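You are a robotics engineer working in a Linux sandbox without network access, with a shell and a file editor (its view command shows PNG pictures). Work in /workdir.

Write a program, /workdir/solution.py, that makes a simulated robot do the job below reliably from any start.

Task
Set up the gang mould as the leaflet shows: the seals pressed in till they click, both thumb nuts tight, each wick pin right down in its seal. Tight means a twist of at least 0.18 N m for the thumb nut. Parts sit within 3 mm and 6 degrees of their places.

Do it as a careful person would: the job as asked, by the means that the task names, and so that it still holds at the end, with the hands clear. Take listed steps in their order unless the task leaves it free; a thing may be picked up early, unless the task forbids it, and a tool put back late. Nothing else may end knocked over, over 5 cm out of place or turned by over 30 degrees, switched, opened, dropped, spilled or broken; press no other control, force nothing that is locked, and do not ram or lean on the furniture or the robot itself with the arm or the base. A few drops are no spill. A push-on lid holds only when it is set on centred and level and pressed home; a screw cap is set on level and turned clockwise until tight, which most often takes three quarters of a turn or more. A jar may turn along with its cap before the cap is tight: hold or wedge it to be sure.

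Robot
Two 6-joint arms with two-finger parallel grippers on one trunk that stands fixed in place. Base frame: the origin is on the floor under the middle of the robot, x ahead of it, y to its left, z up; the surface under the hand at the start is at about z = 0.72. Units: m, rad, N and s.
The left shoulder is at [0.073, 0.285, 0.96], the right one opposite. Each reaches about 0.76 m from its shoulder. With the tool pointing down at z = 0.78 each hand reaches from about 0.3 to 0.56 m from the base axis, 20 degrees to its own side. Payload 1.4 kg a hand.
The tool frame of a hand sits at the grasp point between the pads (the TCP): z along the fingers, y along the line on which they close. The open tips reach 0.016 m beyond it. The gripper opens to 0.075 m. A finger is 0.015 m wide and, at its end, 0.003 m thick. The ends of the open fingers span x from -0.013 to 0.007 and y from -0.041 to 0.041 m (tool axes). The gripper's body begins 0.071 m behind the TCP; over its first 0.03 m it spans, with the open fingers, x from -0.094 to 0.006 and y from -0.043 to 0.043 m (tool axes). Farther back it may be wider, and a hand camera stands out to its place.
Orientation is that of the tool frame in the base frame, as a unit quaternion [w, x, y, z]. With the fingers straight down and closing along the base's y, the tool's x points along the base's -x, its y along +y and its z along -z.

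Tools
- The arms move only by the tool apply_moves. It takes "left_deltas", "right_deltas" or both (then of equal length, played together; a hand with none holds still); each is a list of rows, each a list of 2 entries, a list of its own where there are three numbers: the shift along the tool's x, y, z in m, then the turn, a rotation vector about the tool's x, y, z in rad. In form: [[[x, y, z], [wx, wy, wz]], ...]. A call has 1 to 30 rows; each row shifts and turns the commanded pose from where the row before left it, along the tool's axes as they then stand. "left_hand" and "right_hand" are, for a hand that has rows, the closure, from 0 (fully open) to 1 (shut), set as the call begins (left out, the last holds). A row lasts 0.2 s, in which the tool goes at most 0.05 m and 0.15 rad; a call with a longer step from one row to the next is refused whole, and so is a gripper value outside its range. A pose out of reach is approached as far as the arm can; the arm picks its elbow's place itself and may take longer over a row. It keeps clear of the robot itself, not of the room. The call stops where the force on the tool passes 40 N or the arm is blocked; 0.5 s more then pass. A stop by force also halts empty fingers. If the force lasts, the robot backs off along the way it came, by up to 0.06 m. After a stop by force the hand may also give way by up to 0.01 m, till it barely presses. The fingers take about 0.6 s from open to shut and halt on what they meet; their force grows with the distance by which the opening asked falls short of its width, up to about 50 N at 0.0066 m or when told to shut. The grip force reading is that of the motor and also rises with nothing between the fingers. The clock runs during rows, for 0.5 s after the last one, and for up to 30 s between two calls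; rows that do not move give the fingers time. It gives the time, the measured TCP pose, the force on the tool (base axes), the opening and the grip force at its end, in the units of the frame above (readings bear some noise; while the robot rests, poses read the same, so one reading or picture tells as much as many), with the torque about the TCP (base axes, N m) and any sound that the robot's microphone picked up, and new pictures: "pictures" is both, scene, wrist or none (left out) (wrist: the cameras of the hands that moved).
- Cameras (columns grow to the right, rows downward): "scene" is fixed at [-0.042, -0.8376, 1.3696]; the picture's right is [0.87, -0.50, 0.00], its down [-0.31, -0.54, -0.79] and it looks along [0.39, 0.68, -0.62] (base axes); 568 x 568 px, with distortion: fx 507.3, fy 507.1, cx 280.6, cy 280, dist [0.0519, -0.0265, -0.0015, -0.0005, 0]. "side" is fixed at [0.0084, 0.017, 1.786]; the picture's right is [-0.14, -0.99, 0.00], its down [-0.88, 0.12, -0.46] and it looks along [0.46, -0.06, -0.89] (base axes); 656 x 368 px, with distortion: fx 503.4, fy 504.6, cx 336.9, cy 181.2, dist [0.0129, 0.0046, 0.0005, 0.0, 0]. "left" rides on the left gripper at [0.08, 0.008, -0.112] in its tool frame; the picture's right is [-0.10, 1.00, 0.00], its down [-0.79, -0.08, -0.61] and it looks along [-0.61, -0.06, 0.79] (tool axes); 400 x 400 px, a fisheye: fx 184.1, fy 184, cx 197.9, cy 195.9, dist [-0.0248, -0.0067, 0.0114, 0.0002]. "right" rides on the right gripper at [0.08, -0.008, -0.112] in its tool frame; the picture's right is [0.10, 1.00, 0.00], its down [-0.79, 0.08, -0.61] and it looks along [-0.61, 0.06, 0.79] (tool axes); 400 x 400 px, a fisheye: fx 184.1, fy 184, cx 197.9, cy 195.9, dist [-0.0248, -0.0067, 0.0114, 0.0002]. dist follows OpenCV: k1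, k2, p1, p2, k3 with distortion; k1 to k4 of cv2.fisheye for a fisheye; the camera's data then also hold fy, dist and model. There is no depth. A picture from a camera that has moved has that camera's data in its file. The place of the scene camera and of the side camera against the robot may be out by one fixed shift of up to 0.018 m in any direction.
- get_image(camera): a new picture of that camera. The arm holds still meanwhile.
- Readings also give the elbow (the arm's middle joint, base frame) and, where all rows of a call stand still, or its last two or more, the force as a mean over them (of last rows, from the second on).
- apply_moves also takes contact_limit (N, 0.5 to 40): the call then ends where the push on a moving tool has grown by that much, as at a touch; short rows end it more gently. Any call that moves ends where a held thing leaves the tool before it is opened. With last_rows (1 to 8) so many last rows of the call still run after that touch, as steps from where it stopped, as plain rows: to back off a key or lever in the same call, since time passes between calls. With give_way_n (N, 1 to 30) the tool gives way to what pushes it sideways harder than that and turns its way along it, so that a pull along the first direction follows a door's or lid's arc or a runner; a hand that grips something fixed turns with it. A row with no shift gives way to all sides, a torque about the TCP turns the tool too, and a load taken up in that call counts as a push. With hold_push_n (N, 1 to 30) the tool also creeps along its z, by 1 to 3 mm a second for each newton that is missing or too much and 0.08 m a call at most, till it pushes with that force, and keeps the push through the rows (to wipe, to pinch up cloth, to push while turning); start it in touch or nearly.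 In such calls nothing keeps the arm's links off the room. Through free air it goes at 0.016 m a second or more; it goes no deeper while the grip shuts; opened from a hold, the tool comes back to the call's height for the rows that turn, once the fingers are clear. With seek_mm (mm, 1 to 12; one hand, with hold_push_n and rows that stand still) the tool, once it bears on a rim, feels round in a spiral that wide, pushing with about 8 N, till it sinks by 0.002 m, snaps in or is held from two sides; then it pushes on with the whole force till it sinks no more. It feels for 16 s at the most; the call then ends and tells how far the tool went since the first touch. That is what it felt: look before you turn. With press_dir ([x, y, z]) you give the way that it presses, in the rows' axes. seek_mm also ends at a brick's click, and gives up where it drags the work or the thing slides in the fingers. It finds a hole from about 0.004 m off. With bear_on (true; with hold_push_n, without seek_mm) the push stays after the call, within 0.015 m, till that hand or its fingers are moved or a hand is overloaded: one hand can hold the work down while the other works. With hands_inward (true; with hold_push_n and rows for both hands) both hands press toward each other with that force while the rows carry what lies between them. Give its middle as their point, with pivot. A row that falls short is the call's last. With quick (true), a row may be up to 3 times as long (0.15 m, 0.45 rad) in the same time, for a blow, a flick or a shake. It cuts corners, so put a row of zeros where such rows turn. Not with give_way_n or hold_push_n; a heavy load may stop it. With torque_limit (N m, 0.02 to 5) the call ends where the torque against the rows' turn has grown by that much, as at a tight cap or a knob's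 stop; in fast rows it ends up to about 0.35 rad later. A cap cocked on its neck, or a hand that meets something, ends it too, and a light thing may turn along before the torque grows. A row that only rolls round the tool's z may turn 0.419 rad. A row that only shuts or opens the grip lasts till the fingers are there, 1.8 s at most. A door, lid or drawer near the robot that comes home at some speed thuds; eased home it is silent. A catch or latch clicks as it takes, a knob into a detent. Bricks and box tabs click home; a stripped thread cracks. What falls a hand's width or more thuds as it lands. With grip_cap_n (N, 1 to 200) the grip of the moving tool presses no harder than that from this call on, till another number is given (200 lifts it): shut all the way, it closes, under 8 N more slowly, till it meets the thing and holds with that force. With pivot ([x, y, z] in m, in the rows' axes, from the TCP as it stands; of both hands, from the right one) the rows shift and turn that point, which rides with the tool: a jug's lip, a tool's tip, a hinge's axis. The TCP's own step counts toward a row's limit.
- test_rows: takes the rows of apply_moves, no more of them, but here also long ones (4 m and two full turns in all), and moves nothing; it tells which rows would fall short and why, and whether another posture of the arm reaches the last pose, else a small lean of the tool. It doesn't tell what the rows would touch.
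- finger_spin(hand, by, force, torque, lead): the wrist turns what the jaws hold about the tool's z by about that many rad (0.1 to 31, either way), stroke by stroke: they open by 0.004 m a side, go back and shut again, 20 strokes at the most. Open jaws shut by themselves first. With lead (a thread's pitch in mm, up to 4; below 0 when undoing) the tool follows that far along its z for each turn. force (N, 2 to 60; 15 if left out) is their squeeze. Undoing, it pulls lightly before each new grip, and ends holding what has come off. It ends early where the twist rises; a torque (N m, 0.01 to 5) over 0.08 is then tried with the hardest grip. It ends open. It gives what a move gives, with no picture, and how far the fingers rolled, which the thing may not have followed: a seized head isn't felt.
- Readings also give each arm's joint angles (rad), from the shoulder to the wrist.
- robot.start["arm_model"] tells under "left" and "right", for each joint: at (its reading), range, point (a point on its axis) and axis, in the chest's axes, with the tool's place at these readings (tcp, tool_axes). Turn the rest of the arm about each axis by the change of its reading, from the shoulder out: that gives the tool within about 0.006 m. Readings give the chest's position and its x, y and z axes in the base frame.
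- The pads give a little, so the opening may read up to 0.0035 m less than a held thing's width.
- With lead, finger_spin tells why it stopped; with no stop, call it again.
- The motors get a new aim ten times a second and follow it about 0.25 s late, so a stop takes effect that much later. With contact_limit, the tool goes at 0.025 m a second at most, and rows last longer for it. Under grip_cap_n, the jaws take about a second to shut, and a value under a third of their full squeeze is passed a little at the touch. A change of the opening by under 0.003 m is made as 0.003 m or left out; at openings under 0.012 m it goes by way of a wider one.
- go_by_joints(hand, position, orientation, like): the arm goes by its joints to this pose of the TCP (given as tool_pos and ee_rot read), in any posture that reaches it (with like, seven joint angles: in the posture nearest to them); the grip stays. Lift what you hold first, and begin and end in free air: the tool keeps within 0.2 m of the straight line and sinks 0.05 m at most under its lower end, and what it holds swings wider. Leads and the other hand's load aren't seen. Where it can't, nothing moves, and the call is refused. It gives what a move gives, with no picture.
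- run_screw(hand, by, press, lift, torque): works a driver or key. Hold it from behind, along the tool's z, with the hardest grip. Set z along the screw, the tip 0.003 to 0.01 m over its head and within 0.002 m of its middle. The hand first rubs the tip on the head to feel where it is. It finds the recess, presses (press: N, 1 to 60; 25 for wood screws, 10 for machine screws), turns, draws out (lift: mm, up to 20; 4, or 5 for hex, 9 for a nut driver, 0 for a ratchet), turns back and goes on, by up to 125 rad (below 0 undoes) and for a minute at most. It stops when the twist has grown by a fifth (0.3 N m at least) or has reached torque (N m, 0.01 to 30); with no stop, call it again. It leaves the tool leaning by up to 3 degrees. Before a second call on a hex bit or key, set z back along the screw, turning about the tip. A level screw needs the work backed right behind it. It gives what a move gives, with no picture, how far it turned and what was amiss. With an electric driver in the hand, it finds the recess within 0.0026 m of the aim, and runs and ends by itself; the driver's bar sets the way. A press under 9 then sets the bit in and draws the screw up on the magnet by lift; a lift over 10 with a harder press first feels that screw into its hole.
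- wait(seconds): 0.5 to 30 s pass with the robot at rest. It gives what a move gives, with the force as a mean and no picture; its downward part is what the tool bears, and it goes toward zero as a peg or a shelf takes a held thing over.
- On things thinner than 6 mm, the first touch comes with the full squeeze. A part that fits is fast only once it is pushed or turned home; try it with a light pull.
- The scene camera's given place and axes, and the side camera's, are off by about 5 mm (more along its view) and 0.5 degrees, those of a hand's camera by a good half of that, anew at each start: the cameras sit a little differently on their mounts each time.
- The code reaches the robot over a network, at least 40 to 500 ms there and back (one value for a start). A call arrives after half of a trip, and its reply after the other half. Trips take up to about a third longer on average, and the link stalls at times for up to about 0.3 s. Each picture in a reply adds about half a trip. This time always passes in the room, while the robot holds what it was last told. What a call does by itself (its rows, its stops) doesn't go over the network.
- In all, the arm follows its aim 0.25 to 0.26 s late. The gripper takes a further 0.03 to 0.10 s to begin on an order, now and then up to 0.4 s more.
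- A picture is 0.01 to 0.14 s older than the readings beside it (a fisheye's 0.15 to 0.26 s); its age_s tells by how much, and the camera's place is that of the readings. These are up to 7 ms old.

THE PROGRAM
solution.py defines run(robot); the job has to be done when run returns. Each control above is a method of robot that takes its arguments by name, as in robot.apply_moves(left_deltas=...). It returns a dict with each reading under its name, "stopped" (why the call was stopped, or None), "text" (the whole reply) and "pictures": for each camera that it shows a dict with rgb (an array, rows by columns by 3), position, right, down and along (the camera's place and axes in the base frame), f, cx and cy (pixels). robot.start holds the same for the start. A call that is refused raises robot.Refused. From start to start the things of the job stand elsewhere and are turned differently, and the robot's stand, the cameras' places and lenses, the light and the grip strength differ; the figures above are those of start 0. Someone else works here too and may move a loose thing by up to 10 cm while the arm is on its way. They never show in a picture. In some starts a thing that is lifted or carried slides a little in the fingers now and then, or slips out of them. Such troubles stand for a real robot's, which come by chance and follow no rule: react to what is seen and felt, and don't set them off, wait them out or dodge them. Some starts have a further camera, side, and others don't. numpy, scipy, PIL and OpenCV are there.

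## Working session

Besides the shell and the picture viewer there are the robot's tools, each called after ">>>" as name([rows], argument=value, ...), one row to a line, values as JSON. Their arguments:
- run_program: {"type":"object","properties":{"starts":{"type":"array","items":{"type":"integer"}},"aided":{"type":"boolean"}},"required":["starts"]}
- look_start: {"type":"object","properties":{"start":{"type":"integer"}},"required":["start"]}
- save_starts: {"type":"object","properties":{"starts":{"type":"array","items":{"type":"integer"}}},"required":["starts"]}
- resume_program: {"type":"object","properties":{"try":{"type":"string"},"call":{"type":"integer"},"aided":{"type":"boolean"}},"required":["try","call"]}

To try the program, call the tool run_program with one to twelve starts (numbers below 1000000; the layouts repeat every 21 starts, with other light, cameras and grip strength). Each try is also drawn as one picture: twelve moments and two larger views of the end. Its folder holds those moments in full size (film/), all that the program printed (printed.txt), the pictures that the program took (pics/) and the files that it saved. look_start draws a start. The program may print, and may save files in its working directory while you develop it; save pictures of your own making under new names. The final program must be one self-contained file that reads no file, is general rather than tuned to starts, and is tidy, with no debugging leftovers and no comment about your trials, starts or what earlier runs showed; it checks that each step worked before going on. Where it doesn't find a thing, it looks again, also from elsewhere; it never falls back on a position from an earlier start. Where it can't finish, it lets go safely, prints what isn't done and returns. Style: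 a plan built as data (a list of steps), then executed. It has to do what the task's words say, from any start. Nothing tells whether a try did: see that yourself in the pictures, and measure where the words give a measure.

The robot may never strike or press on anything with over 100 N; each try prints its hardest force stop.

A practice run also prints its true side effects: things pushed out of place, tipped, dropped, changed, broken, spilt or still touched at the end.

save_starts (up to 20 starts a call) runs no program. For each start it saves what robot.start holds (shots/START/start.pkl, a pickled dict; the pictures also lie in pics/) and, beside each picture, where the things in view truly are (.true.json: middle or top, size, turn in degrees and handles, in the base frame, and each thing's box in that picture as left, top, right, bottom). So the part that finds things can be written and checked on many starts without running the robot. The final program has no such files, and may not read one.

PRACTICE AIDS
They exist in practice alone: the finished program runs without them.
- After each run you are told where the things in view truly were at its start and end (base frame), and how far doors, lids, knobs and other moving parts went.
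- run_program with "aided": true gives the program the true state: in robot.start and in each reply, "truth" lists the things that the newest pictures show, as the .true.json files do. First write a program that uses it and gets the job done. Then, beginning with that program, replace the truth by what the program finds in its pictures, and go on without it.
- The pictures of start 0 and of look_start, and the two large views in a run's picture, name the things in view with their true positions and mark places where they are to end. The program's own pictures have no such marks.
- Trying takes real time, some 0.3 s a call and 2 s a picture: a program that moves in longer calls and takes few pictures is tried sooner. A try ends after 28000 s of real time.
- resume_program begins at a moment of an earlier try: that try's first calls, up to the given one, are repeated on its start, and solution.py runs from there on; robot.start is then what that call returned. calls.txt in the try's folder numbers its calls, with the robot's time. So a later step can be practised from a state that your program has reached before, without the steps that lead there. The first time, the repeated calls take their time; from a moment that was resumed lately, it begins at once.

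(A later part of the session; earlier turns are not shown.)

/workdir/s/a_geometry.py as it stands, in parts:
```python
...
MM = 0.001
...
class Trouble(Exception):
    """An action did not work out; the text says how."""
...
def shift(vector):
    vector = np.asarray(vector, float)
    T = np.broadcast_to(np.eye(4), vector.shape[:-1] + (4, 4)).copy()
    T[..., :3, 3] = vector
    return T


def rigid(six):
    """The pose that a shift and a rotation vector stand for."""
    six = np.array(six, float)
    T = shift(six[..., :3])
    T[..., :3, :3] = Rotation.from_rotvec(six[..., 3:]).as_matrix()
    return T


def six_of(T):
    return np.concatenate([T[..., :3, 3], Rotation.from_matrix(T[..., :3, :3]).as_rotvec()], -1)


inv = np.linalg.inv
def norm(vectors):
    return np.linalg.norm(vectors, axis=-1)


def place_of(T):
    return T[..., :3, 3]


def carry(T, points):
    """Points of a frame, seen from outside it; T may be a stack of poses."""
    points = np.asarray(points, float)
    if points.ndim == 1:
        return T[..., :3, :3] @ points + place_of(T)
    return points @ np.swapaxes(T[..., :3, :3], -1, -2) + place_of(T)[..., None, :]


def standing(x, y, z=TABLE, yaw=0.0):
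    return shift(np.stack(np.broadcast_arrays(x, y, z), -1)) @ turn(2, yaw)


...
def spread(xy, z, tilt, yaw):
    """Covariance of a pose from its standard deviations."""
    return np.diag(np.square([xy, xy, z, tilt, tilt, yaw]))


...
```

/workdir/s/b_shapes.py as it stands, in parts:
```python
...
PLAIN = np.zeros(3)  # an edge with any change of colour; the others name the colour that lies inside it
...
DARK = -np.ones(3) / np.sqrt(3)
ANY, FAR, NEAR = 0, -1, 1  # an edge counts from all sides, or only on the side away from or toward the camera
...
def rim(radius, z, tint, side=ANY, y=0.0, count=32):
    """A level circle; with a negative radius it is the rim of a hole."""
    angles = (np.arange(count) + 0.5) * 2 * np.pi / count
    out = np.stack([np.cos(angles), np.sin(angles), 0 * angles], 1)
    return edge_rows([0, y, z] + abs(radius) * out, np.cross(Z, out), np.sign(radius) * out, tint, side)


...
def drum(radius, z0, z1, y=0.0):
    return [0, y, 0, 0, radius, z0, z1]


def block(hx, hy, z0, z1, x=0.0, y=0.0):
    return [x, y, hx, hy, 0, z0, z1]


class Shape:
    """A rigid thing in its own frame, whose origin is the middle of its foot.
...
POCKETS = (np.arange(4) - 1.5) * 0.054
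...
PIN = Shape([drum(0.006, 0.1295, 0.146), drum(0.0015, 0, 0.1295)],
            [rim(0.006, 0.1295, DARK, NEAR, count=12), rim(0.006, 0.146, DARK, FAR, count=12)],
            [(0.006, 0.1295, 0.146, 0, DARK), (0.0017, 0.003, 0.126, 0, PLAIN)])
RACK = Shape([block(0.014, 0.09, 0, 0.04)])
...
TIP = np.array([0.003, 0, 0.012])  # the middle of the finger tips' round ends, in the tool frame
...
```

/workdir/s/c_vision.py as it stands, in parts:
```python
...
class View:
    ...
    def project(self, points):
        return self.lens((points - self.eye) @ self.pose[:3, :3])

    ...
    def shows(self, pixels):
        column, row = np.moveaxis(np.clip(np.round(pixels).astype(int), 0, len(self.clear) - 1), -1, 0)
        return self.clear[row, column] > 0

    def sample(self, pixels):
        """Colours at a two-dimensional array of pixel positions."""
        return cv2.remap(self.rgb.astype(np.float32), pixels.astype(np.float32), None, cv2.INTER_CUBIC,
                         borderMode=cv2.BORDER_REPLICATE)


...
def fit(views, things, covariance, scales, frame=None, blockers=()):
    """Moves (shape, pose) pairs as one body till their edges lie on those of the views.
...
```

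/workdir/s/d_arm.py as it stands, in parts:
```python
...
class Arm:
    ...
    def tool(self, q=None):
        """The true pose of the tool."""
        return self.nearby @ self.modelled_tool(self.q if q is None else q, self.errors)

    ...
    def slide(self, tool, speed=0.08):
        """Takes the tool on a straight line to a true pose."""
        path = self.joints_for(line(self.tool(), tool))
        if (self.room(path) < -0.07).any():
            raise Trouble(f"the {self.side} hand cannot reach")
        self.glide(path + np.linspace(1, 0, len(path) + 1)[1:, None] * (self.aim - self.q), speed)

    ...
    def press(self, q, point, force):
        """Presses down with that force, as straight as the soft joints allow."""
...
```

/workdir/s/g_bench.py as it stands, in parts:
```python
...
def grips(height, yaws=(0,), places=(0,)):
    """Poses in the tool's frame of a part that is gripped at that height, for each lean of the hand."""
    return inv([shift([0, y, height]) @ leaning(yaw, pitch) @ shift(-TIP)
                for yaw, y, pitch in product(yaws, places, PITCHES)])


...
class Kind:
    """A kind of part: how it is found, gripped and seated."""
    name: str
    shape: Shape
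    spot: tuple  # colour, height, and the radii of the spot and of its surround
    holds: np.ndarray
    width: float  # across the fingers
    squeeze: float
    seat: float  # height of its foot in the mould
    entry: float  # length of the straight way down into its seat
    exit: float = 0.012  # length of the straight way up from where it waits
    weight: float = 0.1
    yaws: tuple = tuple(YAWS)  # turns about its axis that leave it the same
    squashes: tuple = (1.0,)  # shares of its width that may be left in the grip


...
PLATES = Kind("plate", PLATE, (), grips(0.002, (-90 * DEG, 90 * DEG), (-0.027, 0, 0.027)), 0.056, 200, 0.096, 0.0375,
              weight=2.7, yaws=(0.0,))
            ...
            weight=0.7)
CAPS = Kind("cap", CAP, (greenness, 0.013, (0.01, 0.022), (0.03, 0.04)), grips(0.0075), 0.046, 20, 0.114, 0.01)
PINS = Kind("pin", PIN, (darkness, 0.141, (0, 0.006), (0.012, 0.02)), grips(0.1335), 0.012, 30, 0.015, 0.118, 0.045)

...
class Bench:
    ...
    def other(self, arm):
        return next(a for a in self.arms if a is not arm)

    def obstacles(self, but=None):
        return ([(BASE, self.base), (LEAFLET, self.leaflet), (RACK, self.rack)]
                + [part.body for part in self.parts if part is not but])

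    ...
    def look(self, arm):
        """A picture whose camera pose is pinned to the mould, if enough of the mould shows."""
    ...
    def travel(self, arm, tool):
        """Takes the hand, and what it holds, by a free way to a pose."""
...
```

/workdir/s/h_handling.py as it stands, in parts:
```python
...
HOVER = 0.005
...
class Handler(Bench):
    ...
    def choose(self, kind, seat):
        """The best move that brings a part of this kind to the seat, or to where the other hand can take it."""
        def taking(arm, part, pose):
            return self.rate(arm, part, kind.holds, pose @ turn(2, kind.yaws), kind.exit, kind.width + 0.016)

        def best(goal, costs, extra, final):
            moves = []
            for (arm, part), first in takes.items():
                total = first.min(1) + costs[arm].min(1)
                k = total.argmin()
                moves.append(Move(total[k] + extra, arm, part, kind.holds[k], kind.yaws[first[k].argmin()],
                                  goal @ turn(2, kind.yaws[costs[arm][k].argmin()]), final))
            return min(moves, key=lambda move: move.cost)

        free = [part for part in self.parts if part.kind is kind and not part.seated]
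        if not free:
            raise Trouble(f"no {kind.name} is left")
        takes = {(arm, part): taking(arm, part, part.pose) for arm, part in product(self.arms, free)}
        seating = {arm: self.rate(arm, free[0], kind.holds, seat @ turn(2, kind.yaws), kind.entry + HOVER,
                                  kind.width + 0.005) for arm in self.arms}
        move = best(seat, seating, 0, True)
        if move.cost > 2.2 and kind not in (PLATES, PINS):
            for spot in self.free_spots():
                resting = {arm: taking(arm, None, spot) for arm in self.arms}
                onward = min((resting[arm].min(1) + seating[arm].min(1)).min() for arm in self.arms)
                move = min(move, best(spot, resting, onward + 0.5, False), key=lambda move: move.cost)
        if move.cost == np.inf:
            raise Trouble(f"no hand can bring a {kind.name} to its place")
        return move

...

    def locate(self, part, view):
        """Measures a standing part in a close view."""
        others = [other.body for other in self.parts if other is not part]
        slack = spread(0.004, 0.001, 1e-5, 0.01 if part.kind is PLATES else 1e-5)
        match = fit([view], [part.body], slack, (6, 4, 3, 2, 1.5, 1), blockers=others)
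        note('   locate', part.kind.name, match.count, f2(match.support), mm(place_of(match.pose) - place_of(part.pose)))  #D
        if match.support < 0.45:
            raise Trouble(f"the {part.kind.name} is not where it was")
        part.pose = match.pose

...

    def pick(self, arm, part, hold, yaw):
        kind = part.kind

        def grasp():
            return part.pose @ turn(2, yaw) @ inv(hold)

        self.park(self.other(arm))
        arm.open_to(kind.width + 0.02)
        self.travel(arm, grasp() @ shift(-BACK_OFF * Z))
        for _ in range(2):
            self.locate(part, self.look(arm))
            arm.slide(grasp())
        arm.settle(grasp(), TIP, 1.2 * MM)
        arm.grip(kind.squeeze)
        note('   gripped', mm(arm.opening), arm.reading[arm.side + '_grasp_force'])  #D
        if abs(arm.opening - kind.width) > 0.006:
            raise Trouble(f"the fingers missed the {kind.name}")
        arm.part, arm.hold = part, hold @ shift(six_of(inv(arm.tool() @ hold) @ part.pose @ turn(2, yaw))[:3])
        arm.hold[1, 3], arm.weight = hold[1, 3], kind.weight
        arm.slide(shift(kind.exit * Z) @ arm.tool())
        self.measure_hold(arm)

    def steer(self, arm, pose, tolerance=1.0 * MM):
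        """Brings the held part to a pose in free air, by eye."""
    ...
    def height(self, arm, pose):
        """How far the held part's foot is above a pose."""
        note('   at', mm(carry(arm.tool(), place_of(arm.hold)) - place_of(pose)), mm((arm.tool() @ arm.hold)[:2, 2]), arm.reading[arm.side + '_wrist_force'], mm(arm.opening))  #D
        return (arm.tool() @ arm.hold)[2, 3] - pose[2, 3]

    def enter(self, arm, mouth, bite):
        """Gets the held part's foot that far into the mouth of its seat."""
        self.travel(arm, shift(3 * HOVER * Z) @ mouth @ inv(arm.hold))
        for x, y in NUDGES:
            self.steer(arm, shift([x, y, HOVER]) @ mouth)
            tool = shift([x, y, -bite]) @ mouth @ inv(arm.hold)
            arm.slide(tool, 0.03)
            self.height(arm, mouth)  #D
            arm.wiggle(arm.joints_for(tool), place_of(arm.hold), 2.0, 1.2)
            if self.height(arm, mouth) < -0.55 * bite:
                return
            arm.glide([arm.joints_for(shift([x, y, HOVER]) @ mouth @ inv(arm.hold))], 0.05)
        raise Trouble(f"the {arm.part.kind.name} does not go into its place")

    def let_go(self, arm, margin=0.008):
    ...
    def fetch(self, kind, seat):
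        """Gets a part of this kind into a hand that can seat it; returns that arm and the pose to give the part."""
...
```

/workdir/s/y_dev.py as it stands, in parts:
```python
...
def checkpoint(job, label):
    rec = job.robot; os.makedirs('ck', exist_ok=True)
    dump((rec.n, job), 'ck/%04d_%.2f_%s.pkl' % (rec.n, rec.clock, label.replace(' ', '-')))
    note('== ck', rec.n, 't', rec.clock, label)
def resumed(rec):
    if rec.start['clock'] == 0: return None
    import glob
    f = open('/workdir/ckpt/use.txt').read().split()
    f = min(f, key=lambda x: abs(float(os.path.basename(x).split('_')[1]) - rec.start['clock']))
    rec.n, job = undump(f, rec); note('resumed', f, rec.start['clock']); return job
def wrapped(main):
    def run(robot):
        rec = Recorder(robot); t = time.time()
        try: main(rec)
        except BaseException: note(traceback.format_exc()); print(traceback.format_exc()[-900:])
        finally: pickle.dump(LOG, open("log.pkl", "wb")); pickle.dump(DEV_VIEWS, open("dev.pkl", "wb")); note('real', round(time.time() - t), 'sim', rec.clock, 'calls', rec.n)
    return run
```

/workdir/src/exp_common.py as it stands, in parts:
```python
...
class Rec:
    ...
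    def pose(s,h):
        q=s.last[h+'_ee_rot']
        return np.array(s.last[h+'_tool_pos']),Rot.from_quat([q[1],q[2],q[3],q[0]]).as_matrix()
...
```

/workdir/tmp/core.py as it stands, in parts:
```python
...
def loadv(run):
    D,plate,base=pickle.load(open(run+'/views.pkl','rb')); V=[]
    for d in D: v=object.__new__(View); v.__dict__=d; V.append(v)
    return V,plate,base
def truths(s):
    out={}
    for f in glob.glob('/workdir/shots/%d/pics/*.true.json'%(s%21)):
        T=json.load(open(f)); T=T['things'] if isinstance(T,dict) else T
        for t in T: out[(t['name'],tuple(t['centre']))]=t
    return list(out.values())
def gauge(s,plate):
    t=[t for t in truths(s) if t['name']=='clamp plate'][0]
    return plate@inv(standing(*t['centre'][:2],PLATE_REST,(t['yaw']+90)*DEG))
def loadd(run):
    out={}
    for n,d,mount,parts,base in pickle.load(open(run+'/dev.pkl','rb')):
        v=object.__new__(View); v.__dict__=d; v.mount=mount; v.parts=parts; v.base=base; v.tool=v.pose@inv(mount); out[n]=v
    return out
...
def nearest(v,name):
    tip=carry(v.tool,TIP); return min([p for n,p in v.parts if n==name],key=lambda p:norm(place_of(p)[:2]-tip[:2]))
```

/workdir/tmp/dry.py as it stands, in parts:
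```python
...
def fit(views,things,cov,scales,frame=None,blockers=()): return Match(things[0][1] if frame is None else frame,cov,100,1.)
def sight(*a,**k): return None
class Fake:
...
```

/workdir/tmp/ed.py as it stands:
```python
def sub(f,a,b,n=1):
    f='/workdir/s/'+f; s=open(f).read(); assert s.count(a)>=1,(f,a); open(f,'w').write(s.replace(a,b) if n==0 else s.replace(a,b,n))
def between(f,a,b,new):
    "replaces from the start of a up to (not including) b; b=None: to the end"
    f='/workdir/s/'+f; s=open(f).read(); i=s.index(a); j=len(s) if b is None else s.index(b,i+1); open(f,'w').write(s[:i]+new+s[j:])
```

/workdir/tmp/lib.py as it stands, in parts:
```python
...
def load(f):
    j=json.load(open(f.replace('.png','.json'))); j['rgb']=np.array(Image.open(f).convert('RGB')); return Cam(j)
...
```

View /workdir/tmp/a.png

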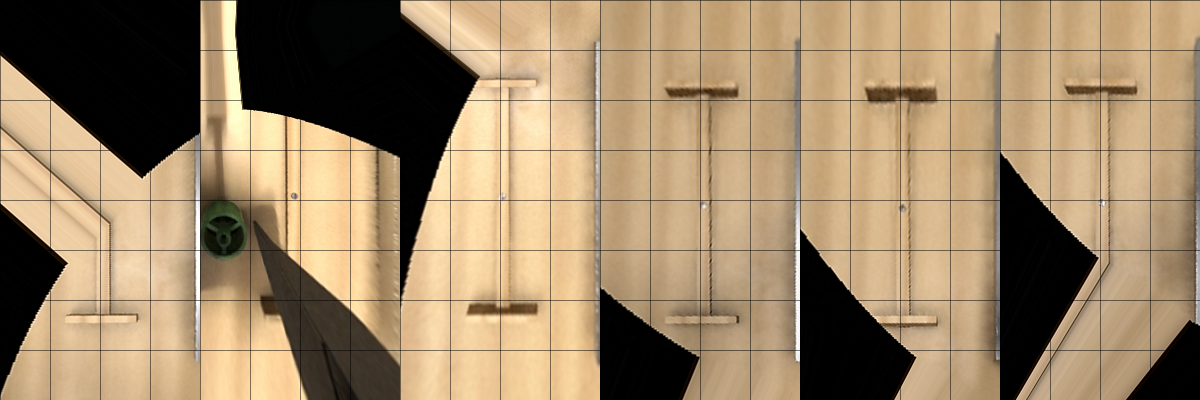

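```bash
cd /workdir && cat > tmp/e.py <<'E'
exec(open('/workdir/tmp/ed.py').read())
sub('b_shapes.py','(0.0017, 0.003, 0.126, 0, PLAIN)])','(0.0017, 0.008, 0.126, 0, DARK)])')
sub('b_shapes.py','TRUNK = ','REST = Shape([block(0.036, 0.004, -0.012, 0, y=y) for y in (-0.117, 0.117)] + [block(0.005, 0.117, -0.012, -0.008)])\nTRUNK = ')
s=open('/workdir/s/c_vision.py').read().rstrip('\n')
s+='''


def rod_end(view, pose, guess):
    """The height on a pin at which the dark line of its rod ends in the picture; None if that is not plain to see."""
    heights = guess + np.arange(40, -30, -0.5) * MM
    across = np.cross(pose[:3, 2], place_of(pose) - view.eye)
    offsets = np.array([-4.5, -3.5, -0.6, 0.6, 3.5, 4.5])[:, None] * MM * across / norm(across)
    pixels = view.project(carry(pose, heights[:, None] * Z)[:, None] + offsets)
    left, middle, right = np.log(view.sample(pixels).sum(-1) + 30).reshape(-1, 3, 2).mean(-1).T
    ridge = np.minimum(left, right) - middle
    level = np.median(ridge[:60])
    last = np.cumsum(np.clip(ridge / max(level, 0.01), 0, 1) - 0.5).argmax()
    if not 30 < last < 125:
        return None
    above, below = slice(last - 16, last - 4), slice(last + 4, last + 14)
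    plain = np.ptp(np.r_[left[last - 8:last + 10], right[last - 8:last + 10]])
    note('   rod', mm(heights[last] - guess), f2([level, ridge[above].mean(), abs(ridge[below]).mean(), plain]))  #D
    if ridge[above].mean() < 0.06 or abs(ridge[below]).mean() > 0.4 * ridge[above].mean() or plain > 0.5:
        return None
    return heights[last]


'''
open('/workdir/s/c_vision.py','w').write(s)
E
python tmp/e.py; cat > tmp/p8.py <<'E'
exec(open('/workdir/tmp/core.py').read())
def note(*a): print(*a,end=' ')
def f2(v): return np.round(np.asarray(v, float), 2).tolist()
def mm(v): return np.round(np.asarray(v) * 1000, 1).tolist()
D=loadd('runs/016_start9')
for n in (108,110,148,150,183,185,118,120,125,130,156,158,163,168,192,194,199,204):
    v=D[n]; p=nearest(v,'pin'); print(n,end=' ')
    m=fit([v],[(PIN,p)],spread(.002,.002,.008,1e-5),(4,3,2,1.5,1),p@shift(.1335*Z)); p=m.pose@shift(-.1335*Z); print(f2(m.support),end=' ')
    print(rod_end(v,p,.036 if n in (108,110,148,150,183,185) else 0))
for run in sorted(glob.glob('runs/006_*')):
    s=int(run.split('start')[1]); V,plate,base=loadv(run); G=gauge(s,plate); out=[]
    def note(*a): pass
    for t in truths(s):
        if t['name']=='wick pin':
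            p=G@standing(*t['centre'][:2],.724)
            for v in V:
                if norm(v.eye-place_of(p))<.42 and v.shows(v.project(carry(p,np.array([[0,0,.03],[0,0,.14]])))).all():
                    m=fit([v],[(PIN,p)],spread(.002,1e-5,1e-5,1e-5),(3,2,1.5,1),blockers=[(RACK,p@shift(-.004*Z))])
                    e=rod_end(v,m.pose,.036); out.append(None if e is None else mm(e))
    print(s,out)
E
python tmp/p8.py
```

```text
108 0.64    rod 3.5 [-0.09, 0.4, 0.05, 0.24] 0.0395
110 0.59 None
148 0.82    rod 3.5 [0.19, 0.47, 0.02, 0.15] 0.0395
150 0.8    rod 5.5 [0.24, 0.44, 0.05, 0.19] 0.041499999999999995
183 0.49    rod 1.0 [-0.0, 0.5, 0.03, 0.22] 0.037
185 0.51    rod 2.5 [-0.14, 0.37, 0.03, 0.34] 0.0385
118 0.59    rod 8.5 [-0.02, 0.44, 0.04, 0.6] None
120 0.88    rod 8.5 [0.48, 0.67, 0.34, 0.97] None
125 0.8    rod 20.0 [0.38, 0.55, 0.41, 1.41] None
130 0.82    rod 19.5 [0.44, 0.61, 0.32, 1.29] None
156 0.9    rod 6.5 [0.24, 0.23, 0.02, 0.45] 0.006500000000000001
158 0.91    rod 10.5 [0.39, 0.58, 0.17, 1.37] None
163 0.74 None
168 0.88    rod 19.0 [0.61, 0.68, 0.34, 1.38] None
192 0.58    rod 4.5 [0.29, 0.49, 0.03, 0.22] 0.0045000000000000005
194 0.9    rod 15.5 [0.37, 0.47, 0.95, 1.79] None
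199 0.88    rod 24.5 [0.39, 0.47, 0.61, 1.41] None
204 0.87    rod 24.0 [0.42, 0.59, 1.0, 1.82] None
13 [38.0, 39.0, 34.5, None, 37.5, 40.5, 39.0, 36.0, 33.5]
46 [37.5, 39.0, 37.5, 40.0, 39.0, 41.0, 39.0, 36.0, 35.5]
48 [39.5, 40.5, 39.0, 34.5, 38.5, 39.5, 37.0, 37.5, 37.0, 36.5, 36.5, 36.0]
5 [28.5, 39.0, 31.5, 35.0, 35.5, 36.5, None, 41.0, 35.5, None, 28.5, 33.5, 33.5, 32.0, 31.5, 30.5]
52 [40.5, 40.5]
53 [39.0, 40.5, 40.0, 40.5, 40.5, 39.0, 41.0, 38.5, 35.5, 35.5]
56 [40.0, 40.5, 39.5, 37.5, 39.0, 37.0, 36.0]
59 [39.0, 40.0, 38.0, 39.5, 38.5, 38.5, 38.0, 36.5]
```

```bash
cd /workdir && cat > tmp/e.py <<'E'
exec(open('/workdir/tmp/ed.py').read())
between('c_vision.py','def rod_end',None,'''def rod_end(view, pose, guess):
    """The height on a pin at which the dark line of its rod ends in the picture; None if that is not plain to see."""
    heights = guess + np.arange(32, -26, -0.5) * MM
    across = np.cross(pose[:3, 2], place_of(pose) - view.eye)
    offsets = np.array([-4.5, -3.5, -0.6, 0.6, 3.5, 4.5])[:, None] * MM * across / norm(across)
    pixels = view.project(carry(pose, heights[:, None] * Z)[:, None] + offsets)
    left, middle, right = np.log(np.maximum(view.sample(pixels), 0).sum(-1) + 30).reshape(-1, 3, 2).mean(-1).T
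    ridge = np.minimum(left, right) - middle
    ends = np.arange(24, len(heights) - 16)
    above = np.array([ridge[end - 20:end].mean() for end in ends])
    below = np.array([abs(ridge[end:end + 16]).mean() for end in ends])
    best = (above - below).argmax()
    around = slice(ends[best] - 8, ends[best] + 10)
    note('   rod', mm(heights[ends[best]] - guess), f2([above[best], below[best], np.ptp([left[around], right[around]])]))  #D
    if above[best] < 0.08 or below[best] > 0.35 * above[best] or np.ptp([left[around], right[around]]) > 0.6:
        return None
    half = np.cumsum(ridge[around] - above[best] / 2).argmax()
    return heights[around][half]


def pull_to_rod_end(view, match, pose, expected):
    """Corrects the match of a pin at `pose` so that its rod ends at the expected height; tells whether it could."""
    seen = rod_end(view, pose, expected)
    if seen is None:
        return False
    end, axis = carry(pose, expected * Z), pose[:3, 2]
    ray = (end - view.eye) / norm(end - view.eye)
    normal = axis - (axis @ ray) * ray
    slope = (np.array([normal, np.cross(end - place_of(match.pose), normal)]) @ match.pose[:3, :3]).ravel()
    gain = match.covariance @ slope / (slope @ match.covariance @ slope + (0.4 * MM * norm(normal)) ** 2)
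    match.pose = match.pose @ rigid(gain * (normal @ axis) * (seen - expected))
    return True


''')
sub('b_shapes.py','RACK = ','PIN_POINT, PIN_ROOT = 0.0015, 0.0385  # where the rod is last seen when it hangs free, and when it stands in the rack\nRACK = ')
sub('g_bench.py','grips(0.0075), 0.046, 20, 0.114, 0.01)','grips(0.0075), 0.046, 20, 0.1165, 0.0075)')
sub('g_bench.py','0.012, 30, 0.015, 0.118, 0.045)','0.012, 40, 0.015, 0.1205, 0.05,\n            hover=0.055)')
sub('g_bench.py','    weight: float = 0.1\n','    hover: float = 0.015  # how far above its seat\'s mouth the hand brings it\n    weight: float = 0.1\n')
sub('g_bench.py','(RACK, self.rack)]','(RACK, self.rack), (REST, self.rest)]')
sub('h_handling.py','kind.entry + HOVER,','kind.entry + kind.hover,')
sub('h_handling.py','shift(3 * HOVER * Z) @ mouth','shift(arm.part.kind.hover * Z) @ mouth')
between('h_handling.py','    def locate(','    def pick(','''    def others(self, part):
        return [(RACK, self.rack)] * (part.kind is not PINS) + [other.body for other in self.parts if other is not part]

    def locate(self, part, view):
        """Measures a standing part in a close view."""
        slack = spread(0.004, 0.003 if part.kind is PINS else 0.001, 1e-5, 0.01 if part.kind is PLATES else 1e-5)
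        shape = RACKED_PIN if part.kind is PINS else part.kind.shape
        match = fit([view], [(shape, part.pose)], slack, (6, 4, 3, 2, 1.5, 1), blockers=self.others(part))
        if part.kind is PINS:
            pull_to_rod_end(view, match, match.pose, PIN_ROOT)
        note('   locate', part.kind.name, match.count, f2(match.support), mm(place_of(match.pose) - place_of(part.pose)))  #D
        if match.support < 0.45:
            raise Trouble(f"the {part.kind.name} is not where it was")
        part.pose = match.pose

    def measure_hold(self, arm):
        """Measures how the part lies between the fingers; returns the view, and whether that told all."""
        view, part = self.look(arm), arm.part
        frame = arm.tool() @ shift(TIP)
        slack = np.diag(np.square([0.0015, 0.0005, 0.0015, 0.008, 1e-4 if part.kind is PINS else 0.025, 0.008]))
        matches = [fit([view], [(part.kind.shape, arm.tool() @ np.diag([1, share, 1, 1]) @ arm.hold)], slack,
                       (4, 3, 2, 1.5, 1), frame, self.others(part)) for share in part.kind.squashes]
        match = max(matches, key=lambda match: match.support)
        note('   hold', match.count, f2([m.support for m in matches]), mm(six_of(inv(frame) @ match.pose)), mm(arm.opening))  #D
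        if match.support < 0.45:
            raise Trouble(f"the {part.kind.name} is not seen in the hand")
        complete = True
        if part.kind is PINS:
            match.covariance[4, 4] += 0.02 ** 2
            complete = pull_to_rod_end(view, match, match.pose @ shift(-TIP) @ arm.hold, PIN_POINT)
        arm.hold = shift(TIP) @ inv(frame) @ match.pose @ shift(-TIP) @ arm.hold
        part.pose = arm.tool() @ arm.hold
        return view, complete

''')
sub('b_shapes.py','PIN_POINT, ','RACKED_PIN = Shape(PIN.solids, [PIN.edges], [PIN.flanks[0], (0.0017, 0.045, 0.126, 0, DARK)])\nPIN_POINT, ')
E
python tmp/e.py
cat > x/e7.py <<'E'
def tr(b, arm, name):
    t = [t for t in arm.reading.get('truth', []) if name in t['name']]
    return [(t['centre'], t['tilt']) for t in t if abs(t['centre'][0] - b.base[0, 3]) < .04 and abs(t['centre'][1] - b.base[1, 3]) < .15]
def main(robot):
    b = resumed(robot)
    for p in b.parts:
        if p.seated and p.kind is CAPS: p.pose = shift(.0025 * Z) @ p.pose
    kind = PINS
    for y in POCKETS[:0:-1]:
        seat = b.base @ shift([0, y, kind.seat])
        arm, goal = b.fetch(kind, seat); p = arm.part; mouth = shift(kind.entry * Z) @ goal
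        for rise in (.055, .04, .07):
            b.travel(arm, shift(rise * Z) @ mouth @ inv(arm.hold)); v, ok = b.measure_hold(arm); note('   est', mm(carry(p.pose, .073 * Z)), mm(p.pose[:2, 2]), tr(b, arm, 'pin'))
        b.steer(arm, shift(HOVER * Z) @ mouth); note('   est', mm(carry(p.pose, .073 * Z)), mm(p.pose[:2, 2]), tr(b, arm, 'pin'))
        for z in (.1, .06, .012, 0):
            T = shift(z * Z) @ goal @ inv(arm.hold); arm.slide(T, .04); b.height(arm, goal); b.look(arm); note(tr(b, arm, 'pin'), tr(b, arm, 'cap'))
        q = arm.q
        for F in (3, 6, 10, 15, 20):
            arm.press(q, TIP, F); b.height(arm, goal); b.look(arm); note(tr(b, arm, 'pin'))
            if 'snap' in arm.reading['text']: break
        b.let_go(arm, .005); p.pose = seat; v = b.look(arm); p.seated = True; note(tr(b, arm, kind.name), tr(b, arm, 'cap'))
        checkpoint(b, kind.name)
run = wrapped(main)
E
./build.sh x/e7.py; echo /workdir/runs/016_start9/ck/0535_1061.70_cap.pkl > ckpt/use.txt; sed -i 's/^def sight(\*a,\*\*k): return None/def sight(*a,**k): return None\ndef pull_to_rod_end(*a): return True/' tmp/dry.py; python tmp/dry.py 1061.7; grep -v 'settle\|look' tmp/rp/notes.txt | tail -5; python tmp/p8.py
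```

```text
1346 solution.py
   ! 92 heard: snap
   ! 93 heard: snap
[] []
== ck 628 t 1165.2000000000035 pin
real 2 sim 1165.2000000000035 calls 628
108 0.64    rod 4.0 [0.35, 0.05, 0.24] 0.040999999999999995
110 0.59    rod 6.0 [0.34, 0.03, 0.16] 0.042499999999999996
148 0.82    rod 3.5 [0.43, 0.03, 0.15] 0.039999999999999994
150 0.8    rod 5.0 [0.4, 0.05, 0.19] 0.041999999999999996
183 0.49    rod 1.5 [0.45, 0.04, 0.22] 0.0385
185 0.51    rod 3.0 [0.34, 0.03, 0.34] 0.039999999999999994
118 0.59    rod 8.5 [0.4, 0.06, 0.6] None
120 0.88    rod 8.0 [0.64, 0.28, 0.97] None
125 0.8    rod 20.0 [0.52, 0.37, 1.41] None
130 0.82    rod 20.0 [0.55, 0.27, 1.37] None
156 0.9    rod 6.0 [0.23, 0.02, 0.45] 0.006500000000000001
158 0.91    rod 10.5 [0.55, 0.17, 1.37] None
163 0.74    rod -7.5 [0.67, 0.19, 0.6] None
168 0.88    rod 20.0 [0.65, 0.3, 1.4] None
192 0.58    rod 4.5 [0.45, 0.04, 0.22] 0.005
194 0.9    rod -7.5 [0.03, 0.06, 0.44] None
199 0.88    rod -1.0 [0.19, 0.07, 0.93] None
204 0.87    rod -13.0 [0.4, 0.3, 0.74] None
13 [38.5, 38.5, 36.5, 40.5, 38.5, 40.5, 39.0, 37.0, 34.0]
46 [38.5, 39.5, 40.0, 40.5, 38.5, 38.5, 39.0, 36.0, 35.5]
48 [40.5, 41.5, 40.0, 35.0, 38.5, 40.5, 37.5, 37.5, 37.5, 37.0, 36.5, 36.0]
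5 [31.0, 40.5, None, 35.5, 36.0, 38.5, 32.0, 41.0, 36.5, 38.5, 31.5, 36.5, 33.5, 32.5, 32.5, 31.5]
52 [41.0, 41.0]
53 [39.5, 40.5, 40.5, 40.0, 41.0, 39.5, 40.5, 39.0, 36.0, 36.0]
56 [40.0, 41.5, 41.0, 38.0, 39.0, 37.5, 36.5]
59 [40.0, 41.0, 38.5, 40.0, 39.5, 39.0, 37.5, 37.0]
```

>>> resume_program(try="016_start9", call=535, aided=true)

```text
start 9: the program ran to its end; ended at 1176 s after 66 calls; force stops 0; side effects: gm pin2 is still touched; picture: runs/017_start9/film.png
truly, at the start (base frame, m): mould tube middle [0.404, 0.394, 0.772], turned 115.0 degrees; centring cap middle [0.636, -0.354, 0.729], turned 35.0 degrees; wick pin middle [0.559, -0.266, 0.797], turned -90.0 degrees; mould tube middle [0.335, 0.217, 0.772], turned -16.0 degrees; centring cap middle [0.486, -0.396, 0.729], turned -82.0 degrees; wick pin middle [0.559, -0.312, 0.797], turned -90.0 degrees; mould tube middle [0.5, 0.3, 0.772], turned -168.0 degrees; centring cap middle [0.263, -0.065, 0.729], turned -88.0 degrees; wick pin middle [0.56, -0.357, 0.797], turned -90.0 degrees; mould tube middle [0.689, 0.257, 0.772], turned 151.0 degrees; centring cap middle [0.402, -0.477, 0.729], turned 43.0 degrees; wick pin middle [0.561, -0.404, 0.797], turned -90.0 degrees; clamp plate middle [0.34, -0.035, 0.736], turned -90.0 degrees; tip seal middle [0.266, 0.09, 0.729], turned -69.0 degrees; tip seal middle [0.306, 0.341, 0.729], turned 119.0 degrees; tip seal middle [0.468, 0.211, 0.729], turned -86.0 degrees
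truly, at the end (base frame, m): mould tube middle [0.475, -0.062, 0.792], turned 56.0 degrees; centring cap middle [0.636, -0.354, 0.729], turned 35.0 degrees; wick pin middle [0.476, 0.046, 0.808], turned -53.0 degrees; mould tube middle [0.474, -0.116, 0.792], turned -54.0 degrees; centring cap middle [0.474, -0.061, 0.846], turned 71.0 degrees; wick pin middle [0.472, -0.009, 0.968], turned -63.0 degrees; mould tube middle [0.475, -0.008, 0.792], turned 134.0 degrees; centring cap middle [0.476, 0.047, 0.846], turned -33.0 degrees; wick pin middle [0.56, -0.357, 0.797], turned -90.0 degrees; mould tube middle [0.475, 0.047, 0.792], turned 93.0 degrees; centring cap middle [0.474, -0.007, 0.846], turned 106.0 degrees; wick pin middle [0.561, -0.404, 0.797], turned -90.0 degrees; clamp plate middle [0.475, -0.034, 0.82], turned -90.0 degrees; tip seal middle [0.475, -0.116, 0.741], turned -85.0 degrees; tip seal middle [0.475, -0.062, 0.741], turned 21.0 degrees; tip seal middle [0.475, -0.008, 0.741], turned -93.0 degrees
Traceback (most recent call last):
  File "solution.py", line 1320, in run
    try: main(rec)
         ~~~~^^^^^
  File "solution.py", line 1336, in main
    b.travel(arm, shift(rise * Z) @ mouth @ inv(arm.hold)); v, ok = b.measure_hold(arm); note('   est', mm(carry(p.pose, .073 * Z)), mm(p.pose[:2, 2]), tr(b, arm, 'pin'))
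    ~~~~~~~~^^^^^^^^^^^^^^^^^^^^^^^^^^^^^^^^^^^^^^^^^^^^^^
  File "solution.py", line 1066, in travel
    arm.glide(find_way(arm, arm.joints_for(tool), balls, things))
              ~~~~~~~~^^^^^^^^^^^^^^^^^^^^^^^^^^^^^^^^^^^^^^^^^^
  File "solution.py", line 908, in find_way
    middle, _ = leg(arm.aim, goal)
                ~~~^^^^^^^^^^^^^^^
  File "solution.py", line 883, in leg
    return np.linspace(a, b, int(length / 0.008) + 2), length
                             ~~~^^^^^^^^^^^^^^^^
ValueError: cannot convert float NaN to integer
```

```bash
cd /workdir && grep -v 'settle\|^   look' runs/017_start9/notes.txt | cut -c1-220 | head -80
```

```text
resumed /workdir/runs/016_start9/ck/0535_1061.70_cap.pkl 1061.7
move pin right [1.97, 45.0, 0.0, 41.97] [565.7, -264.7, 724.0] True
   rod 3.0 [0.38, 0.02, 0.19]
   locate pin 76 0.66 [1.3, -1.0, -2.3]
   rod 3.5 [0.39, 0.03, 0.21]
   locate pin 76 0.75 [0.1, 0.2, 0.4]
   gripped 11.6 35.1
   hold 82 [0.52] [0.1, -0.3, -0.0, 0.9, -0.0, -1.0] 11.6
   rod 3.5 [0.19, 0.09, 0.64]
   hold 82 [0.84] [0.3, 0.5, -0.5, 2.7, 0.0, -2.6] 11.6
   rod 0.5 [0.69, 0.21, 0.47]
   est [470.7, 43.5, 990.2] [2.9, -10.3] [([0.471, 0.046, 0.992], 1)]
   hold 82 [0.85] [0.2, 0.1, -0.3, 0.4, 0.0, -0.4] 11.6
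   rod 0.0 [0.39, 0.06, 0.29]
   est [470.7, 44.6, 968.6] [8.2, -2.4] [([0.472, 0.047, 0.97], 0)]
   hold 82 [0.88] [0.1, -0.0, -0.3, -0.8, 0.0, 0.8] 11.6
   rod -1.0 [0.5, 0.11, 0.29]
   est [469.8, 43.3, 1008.4] [-0.6, -15.9] [([0.47, 0.046, 1.01], 1)]
   hold 82 [0.83] [0.1, 0.0, -0.2, -0.3, -0.0, 0.3] 11.6
   rod -0.5 [0.5, 0.13, 0.29]
   steer [-1.3, 0.8, 74.9] [-0.2, -16.0]
   hold 82 [0.82] [0.2, -0.1, -0.4, -0.7, 0.0, 0.6] 11.6
   rod 20.0 [0.69, 0.41, 0.69]
   steer [-1.6, -0.0, 1.6] [15.0, -4.3]
   hold 82 [0.79] [0.2, -0.0, -0.5, -0.3, 0.0, 0.3] 11.6
   rod 20.0 [0.73, 0.52, 0.39]
   steer [1.3, -0.5, 1.7] [-3.0, -4.0]
   est [472.1, 42.9, 935.2] [-3.0, -4.0] [([0.475, 0.047, 0.934], 1)]
   at [-0.3, -0.1, 103.3] [4.5, -0.7] [6.0, 4.1, 2.6] 11.6
[([0.473, 0.047, 0.911], 0)] [([0.474, -0.061, 0.846], 0), ([0.474, 0.047, 0.846], 0), ([0.474, -0.007, 0.846], 0)]
   at [-0.6, 1.8, 67.9] [0.1, -6.6] [1.0, 0.6, 2.2] 11.6
[([0.474, 0.047, 0.876], 1)] [([0.474, -0.061, 0.846], 0), ([0.474, 0.047, 0.846], 0), ([0.474, -0.007, 0.846], 0)]
   at [-1.2, 2.4, 19.4] [2.4, -6.3] [1.0, 0.6, 0.5] 11.6
[([0.474, 0.048, 0.828], 1)] [([0.474, -0.061, 0.846], 0), ([0.475, 0.047, 0.846], 0), ([0.474, -0.007, 0.846], 0)]
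   at [0.2, 1.5, 6.0] [-0.4, -8.8] [-4.7, -3.8, 1.0] 11.6
[([0.474, 0.048, 0.815], 1)] [([0.474, -0.061, 0.846], 0), ([0.474, 0.047, 0.846], 0), ([0.474, -0.007, 0.846], 0)]
   press 3 0.0 25.5 76.7 [-0.67, -0.55, 1.0]
   at [-3.1, 0.6, 4.6] [5.7, -1.8] [1.7, 0.8, 2.0] 11.6
[([0.473, 0.047, 0.814], 0)]
   press 6 0.0 50.6 153.4 [-0.67, -0.55, 1.0]
   at [-1.8, -0.8, 3.7] [3.1, 1.8] [5.3, 3.9, 4.3] 11.6
[([0.473, 0.046, 0.813], 0)]
   press 10 0.2 71.8 210.0 [-0.67, -0.55, 1.0]
   at [-3.2, -2.1, -1.5] [12.3, 4.6] [2.4, 2.0, 7.7] 11.6
[([0.474, 0.045, 0.808], 1)]
   press 15 0.6 73.2 178.3 [-0.67, -0.55, 1.0]
   at [2.5, 2.8, -1.0] [-7.4, -8.3] [-2.3, -2.9, 9.0] 11.6
[([0.476, 0.047, 0.808], 1)]
   press 20 0.8 76.4 146.6 [-0.67, -0.55, 1.0]
   at [5.2, 4.1, -1.6] [-9.6, -16.6] [-7.3, -7.6, 14.9] 11.6
[([0.476, 0.047, 0.808], 2)]
[([0.476, 0.046, 0.808], 1)] [([0.474, -0.061, 0.846], 0), ([0.476, 0.047, 0.846], 0), ([0.474, -0.007, 0.846], 0)]
== ck 587 t 1149.5 pin
move pin right [1.43, 35.0, 0.0, 31.97] [567.3, -310.3, 724.0] True
   rod 2.0 [0.35, 0.04, 0.23]
   locate pin 76 1.0 [0.6, -1.1, -2.1]
   rod 2.0 [0.32, 0.03, 0.25]
   locate pin 76 0.95 [1.0, 1.0, -0.1]
   gripped 11.8 34.1
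   hold 82 [0.83] [0.3, -0.4, 0.1, 2.9, -0.0, -1.9] 11.8
   rod 10.5 [0.28, 0.27, 0.14]
   hold 82 [0.88] [0.4, 0.4, -0.5, 1.5, 0.0, -1.2] 11.8
   rod 2.5 [0.34, 0.1, 0.34]
   est [474.0, -12.8, 986.3] [2.3, -17.3] [([0.476, 0.046, 0.808], 1), ([0.473, -0.01, 0.989], 1)]
   hold 82 [0.88] [0.4, -0.0, -0.7, -0.3, 0.0, 0.2] 11.8
   rod 17.0 [0.48, 0.15, 0.39]
   est [476.1, -9.2, 966.0] [-52.0, -47.3] [([0.476, 0.046, 0.808], 1), ([0.472, -0.009, 0.968], 1)]
Traceback (most recent call last):
  File "solution.py", line 1320, in run
    try: main(rec)
         ~~~~^^^^^
  File "solution.py", line 1336, in main
    b.travel(arm, shift(rise * Z) @ mouth @ inv(arm.hold)); v, ok = b.measure_hold(arm); note('   est', mm(carry(p.pose, .073 * Z)), mm(p.pose[:2, 2]), tr(b, arm, 'pin'))
    ~~~~~~~~^^^^^^^^^^^^^^^^^^^^^^^^^^^^^^^^^^^^^^^^^^^^^^
  File "solution.py", line 1066, in travel
    arm.glide(find_way(arm, arm.joints_for(tool), balls, things))
              ~~~~~~~~^^^^^^^^^^^^^^^^^^^^^^^^^^^^^^^^^^^^^^^^^^
  File "solution.py", line 908, in find_way
    middle, _ = leg(arm.aim, goal)
                ~~~^^^^^^^^^^^^^^^
```

```bash
cd /workdir && cat > tmp/p9.py <<'E'
exec(open('/workdir/tmp/core.py').read())
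def note(*a): pass
def f2(v): return np.round(np.asarray(v, float), 2).tolist()
def mm(v): return np.round(np.asarray(v) * 1000, 1).tolist()
cases=[]
for run in ('runs/016_start9','runs/017_start9'):
    D=loadd(run); L=pickle.load(open(run+'/log.pkl','rb'))
    for n,v in D.items():
        tip=carry(v.tool,TIP)
        T=[t for t in L[n][2].get('truth',[]) if 'pin' in t['name'] and t['tilt']<=1 and t['centre'][2]>.8 and t['centre'][0]<.5]
        for t in T:
            G=v.base@inv(standing(.475,-.0345)); p=G@shift(np.array(t['centre'])-.073*Z)
            if norm(carry(p,.1335*Z)-tip)<.05: cases.append((run[5:8],n,v,p))
print(len(cases))
for r,z0,z1 in ((.006,.1295,.146),(.0063,.1285,.146),(.0065,.128,.146),(.0065,.129,.146),(.0065,.1285,.1455)):
    S=Shape([drum(r,z0,z1)],[rim(r,z0,DARK,NEAR,count=12),rim(r,z1,DARK,FAR,count=12)],[(r,z0,z1,0,DARK)])
    out=[]
    for run,n,v,p in cases:
        m=fit([v],[(S,p)],spread(.006,.006,1e-5,1e-5),(4,3,2,1.5,1,1,1))
        d=place_of(m.pose)-place_of(p); ray=carry(p,.137*Z)-v.eye; ray/=norm(ray)
        out.append([d@ray*1000,d[2]*1000,m.support])
    out=np.array(out); print(r,z0,z1,np.median(out,0),out.std(0))
E
python tmp/p9.py
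```

```text
23
0.006 0.1295 0.146 [-3.2072  0.1529  1.    ] [1.0168 0.4945 0.0514]
0.0063 0.1285 0.146 [ 2.7904 -0.8313  1.    ] [1.2245 1.1408 0.0638]
0.0065 0.128 0.146 [ 3.8948 -0.8378  1.    ] [1.5978 0.8901 0.1704]
0.0065 0.129 0.146 [ 1.0716 -0.6106  1.    ] [1.744  1.1416 0.051 ]
0.0065 0.1285 0.1455 [ 1.0372 -0.1119  1.    ] [1.6582 1.1401 0.051 ]
```

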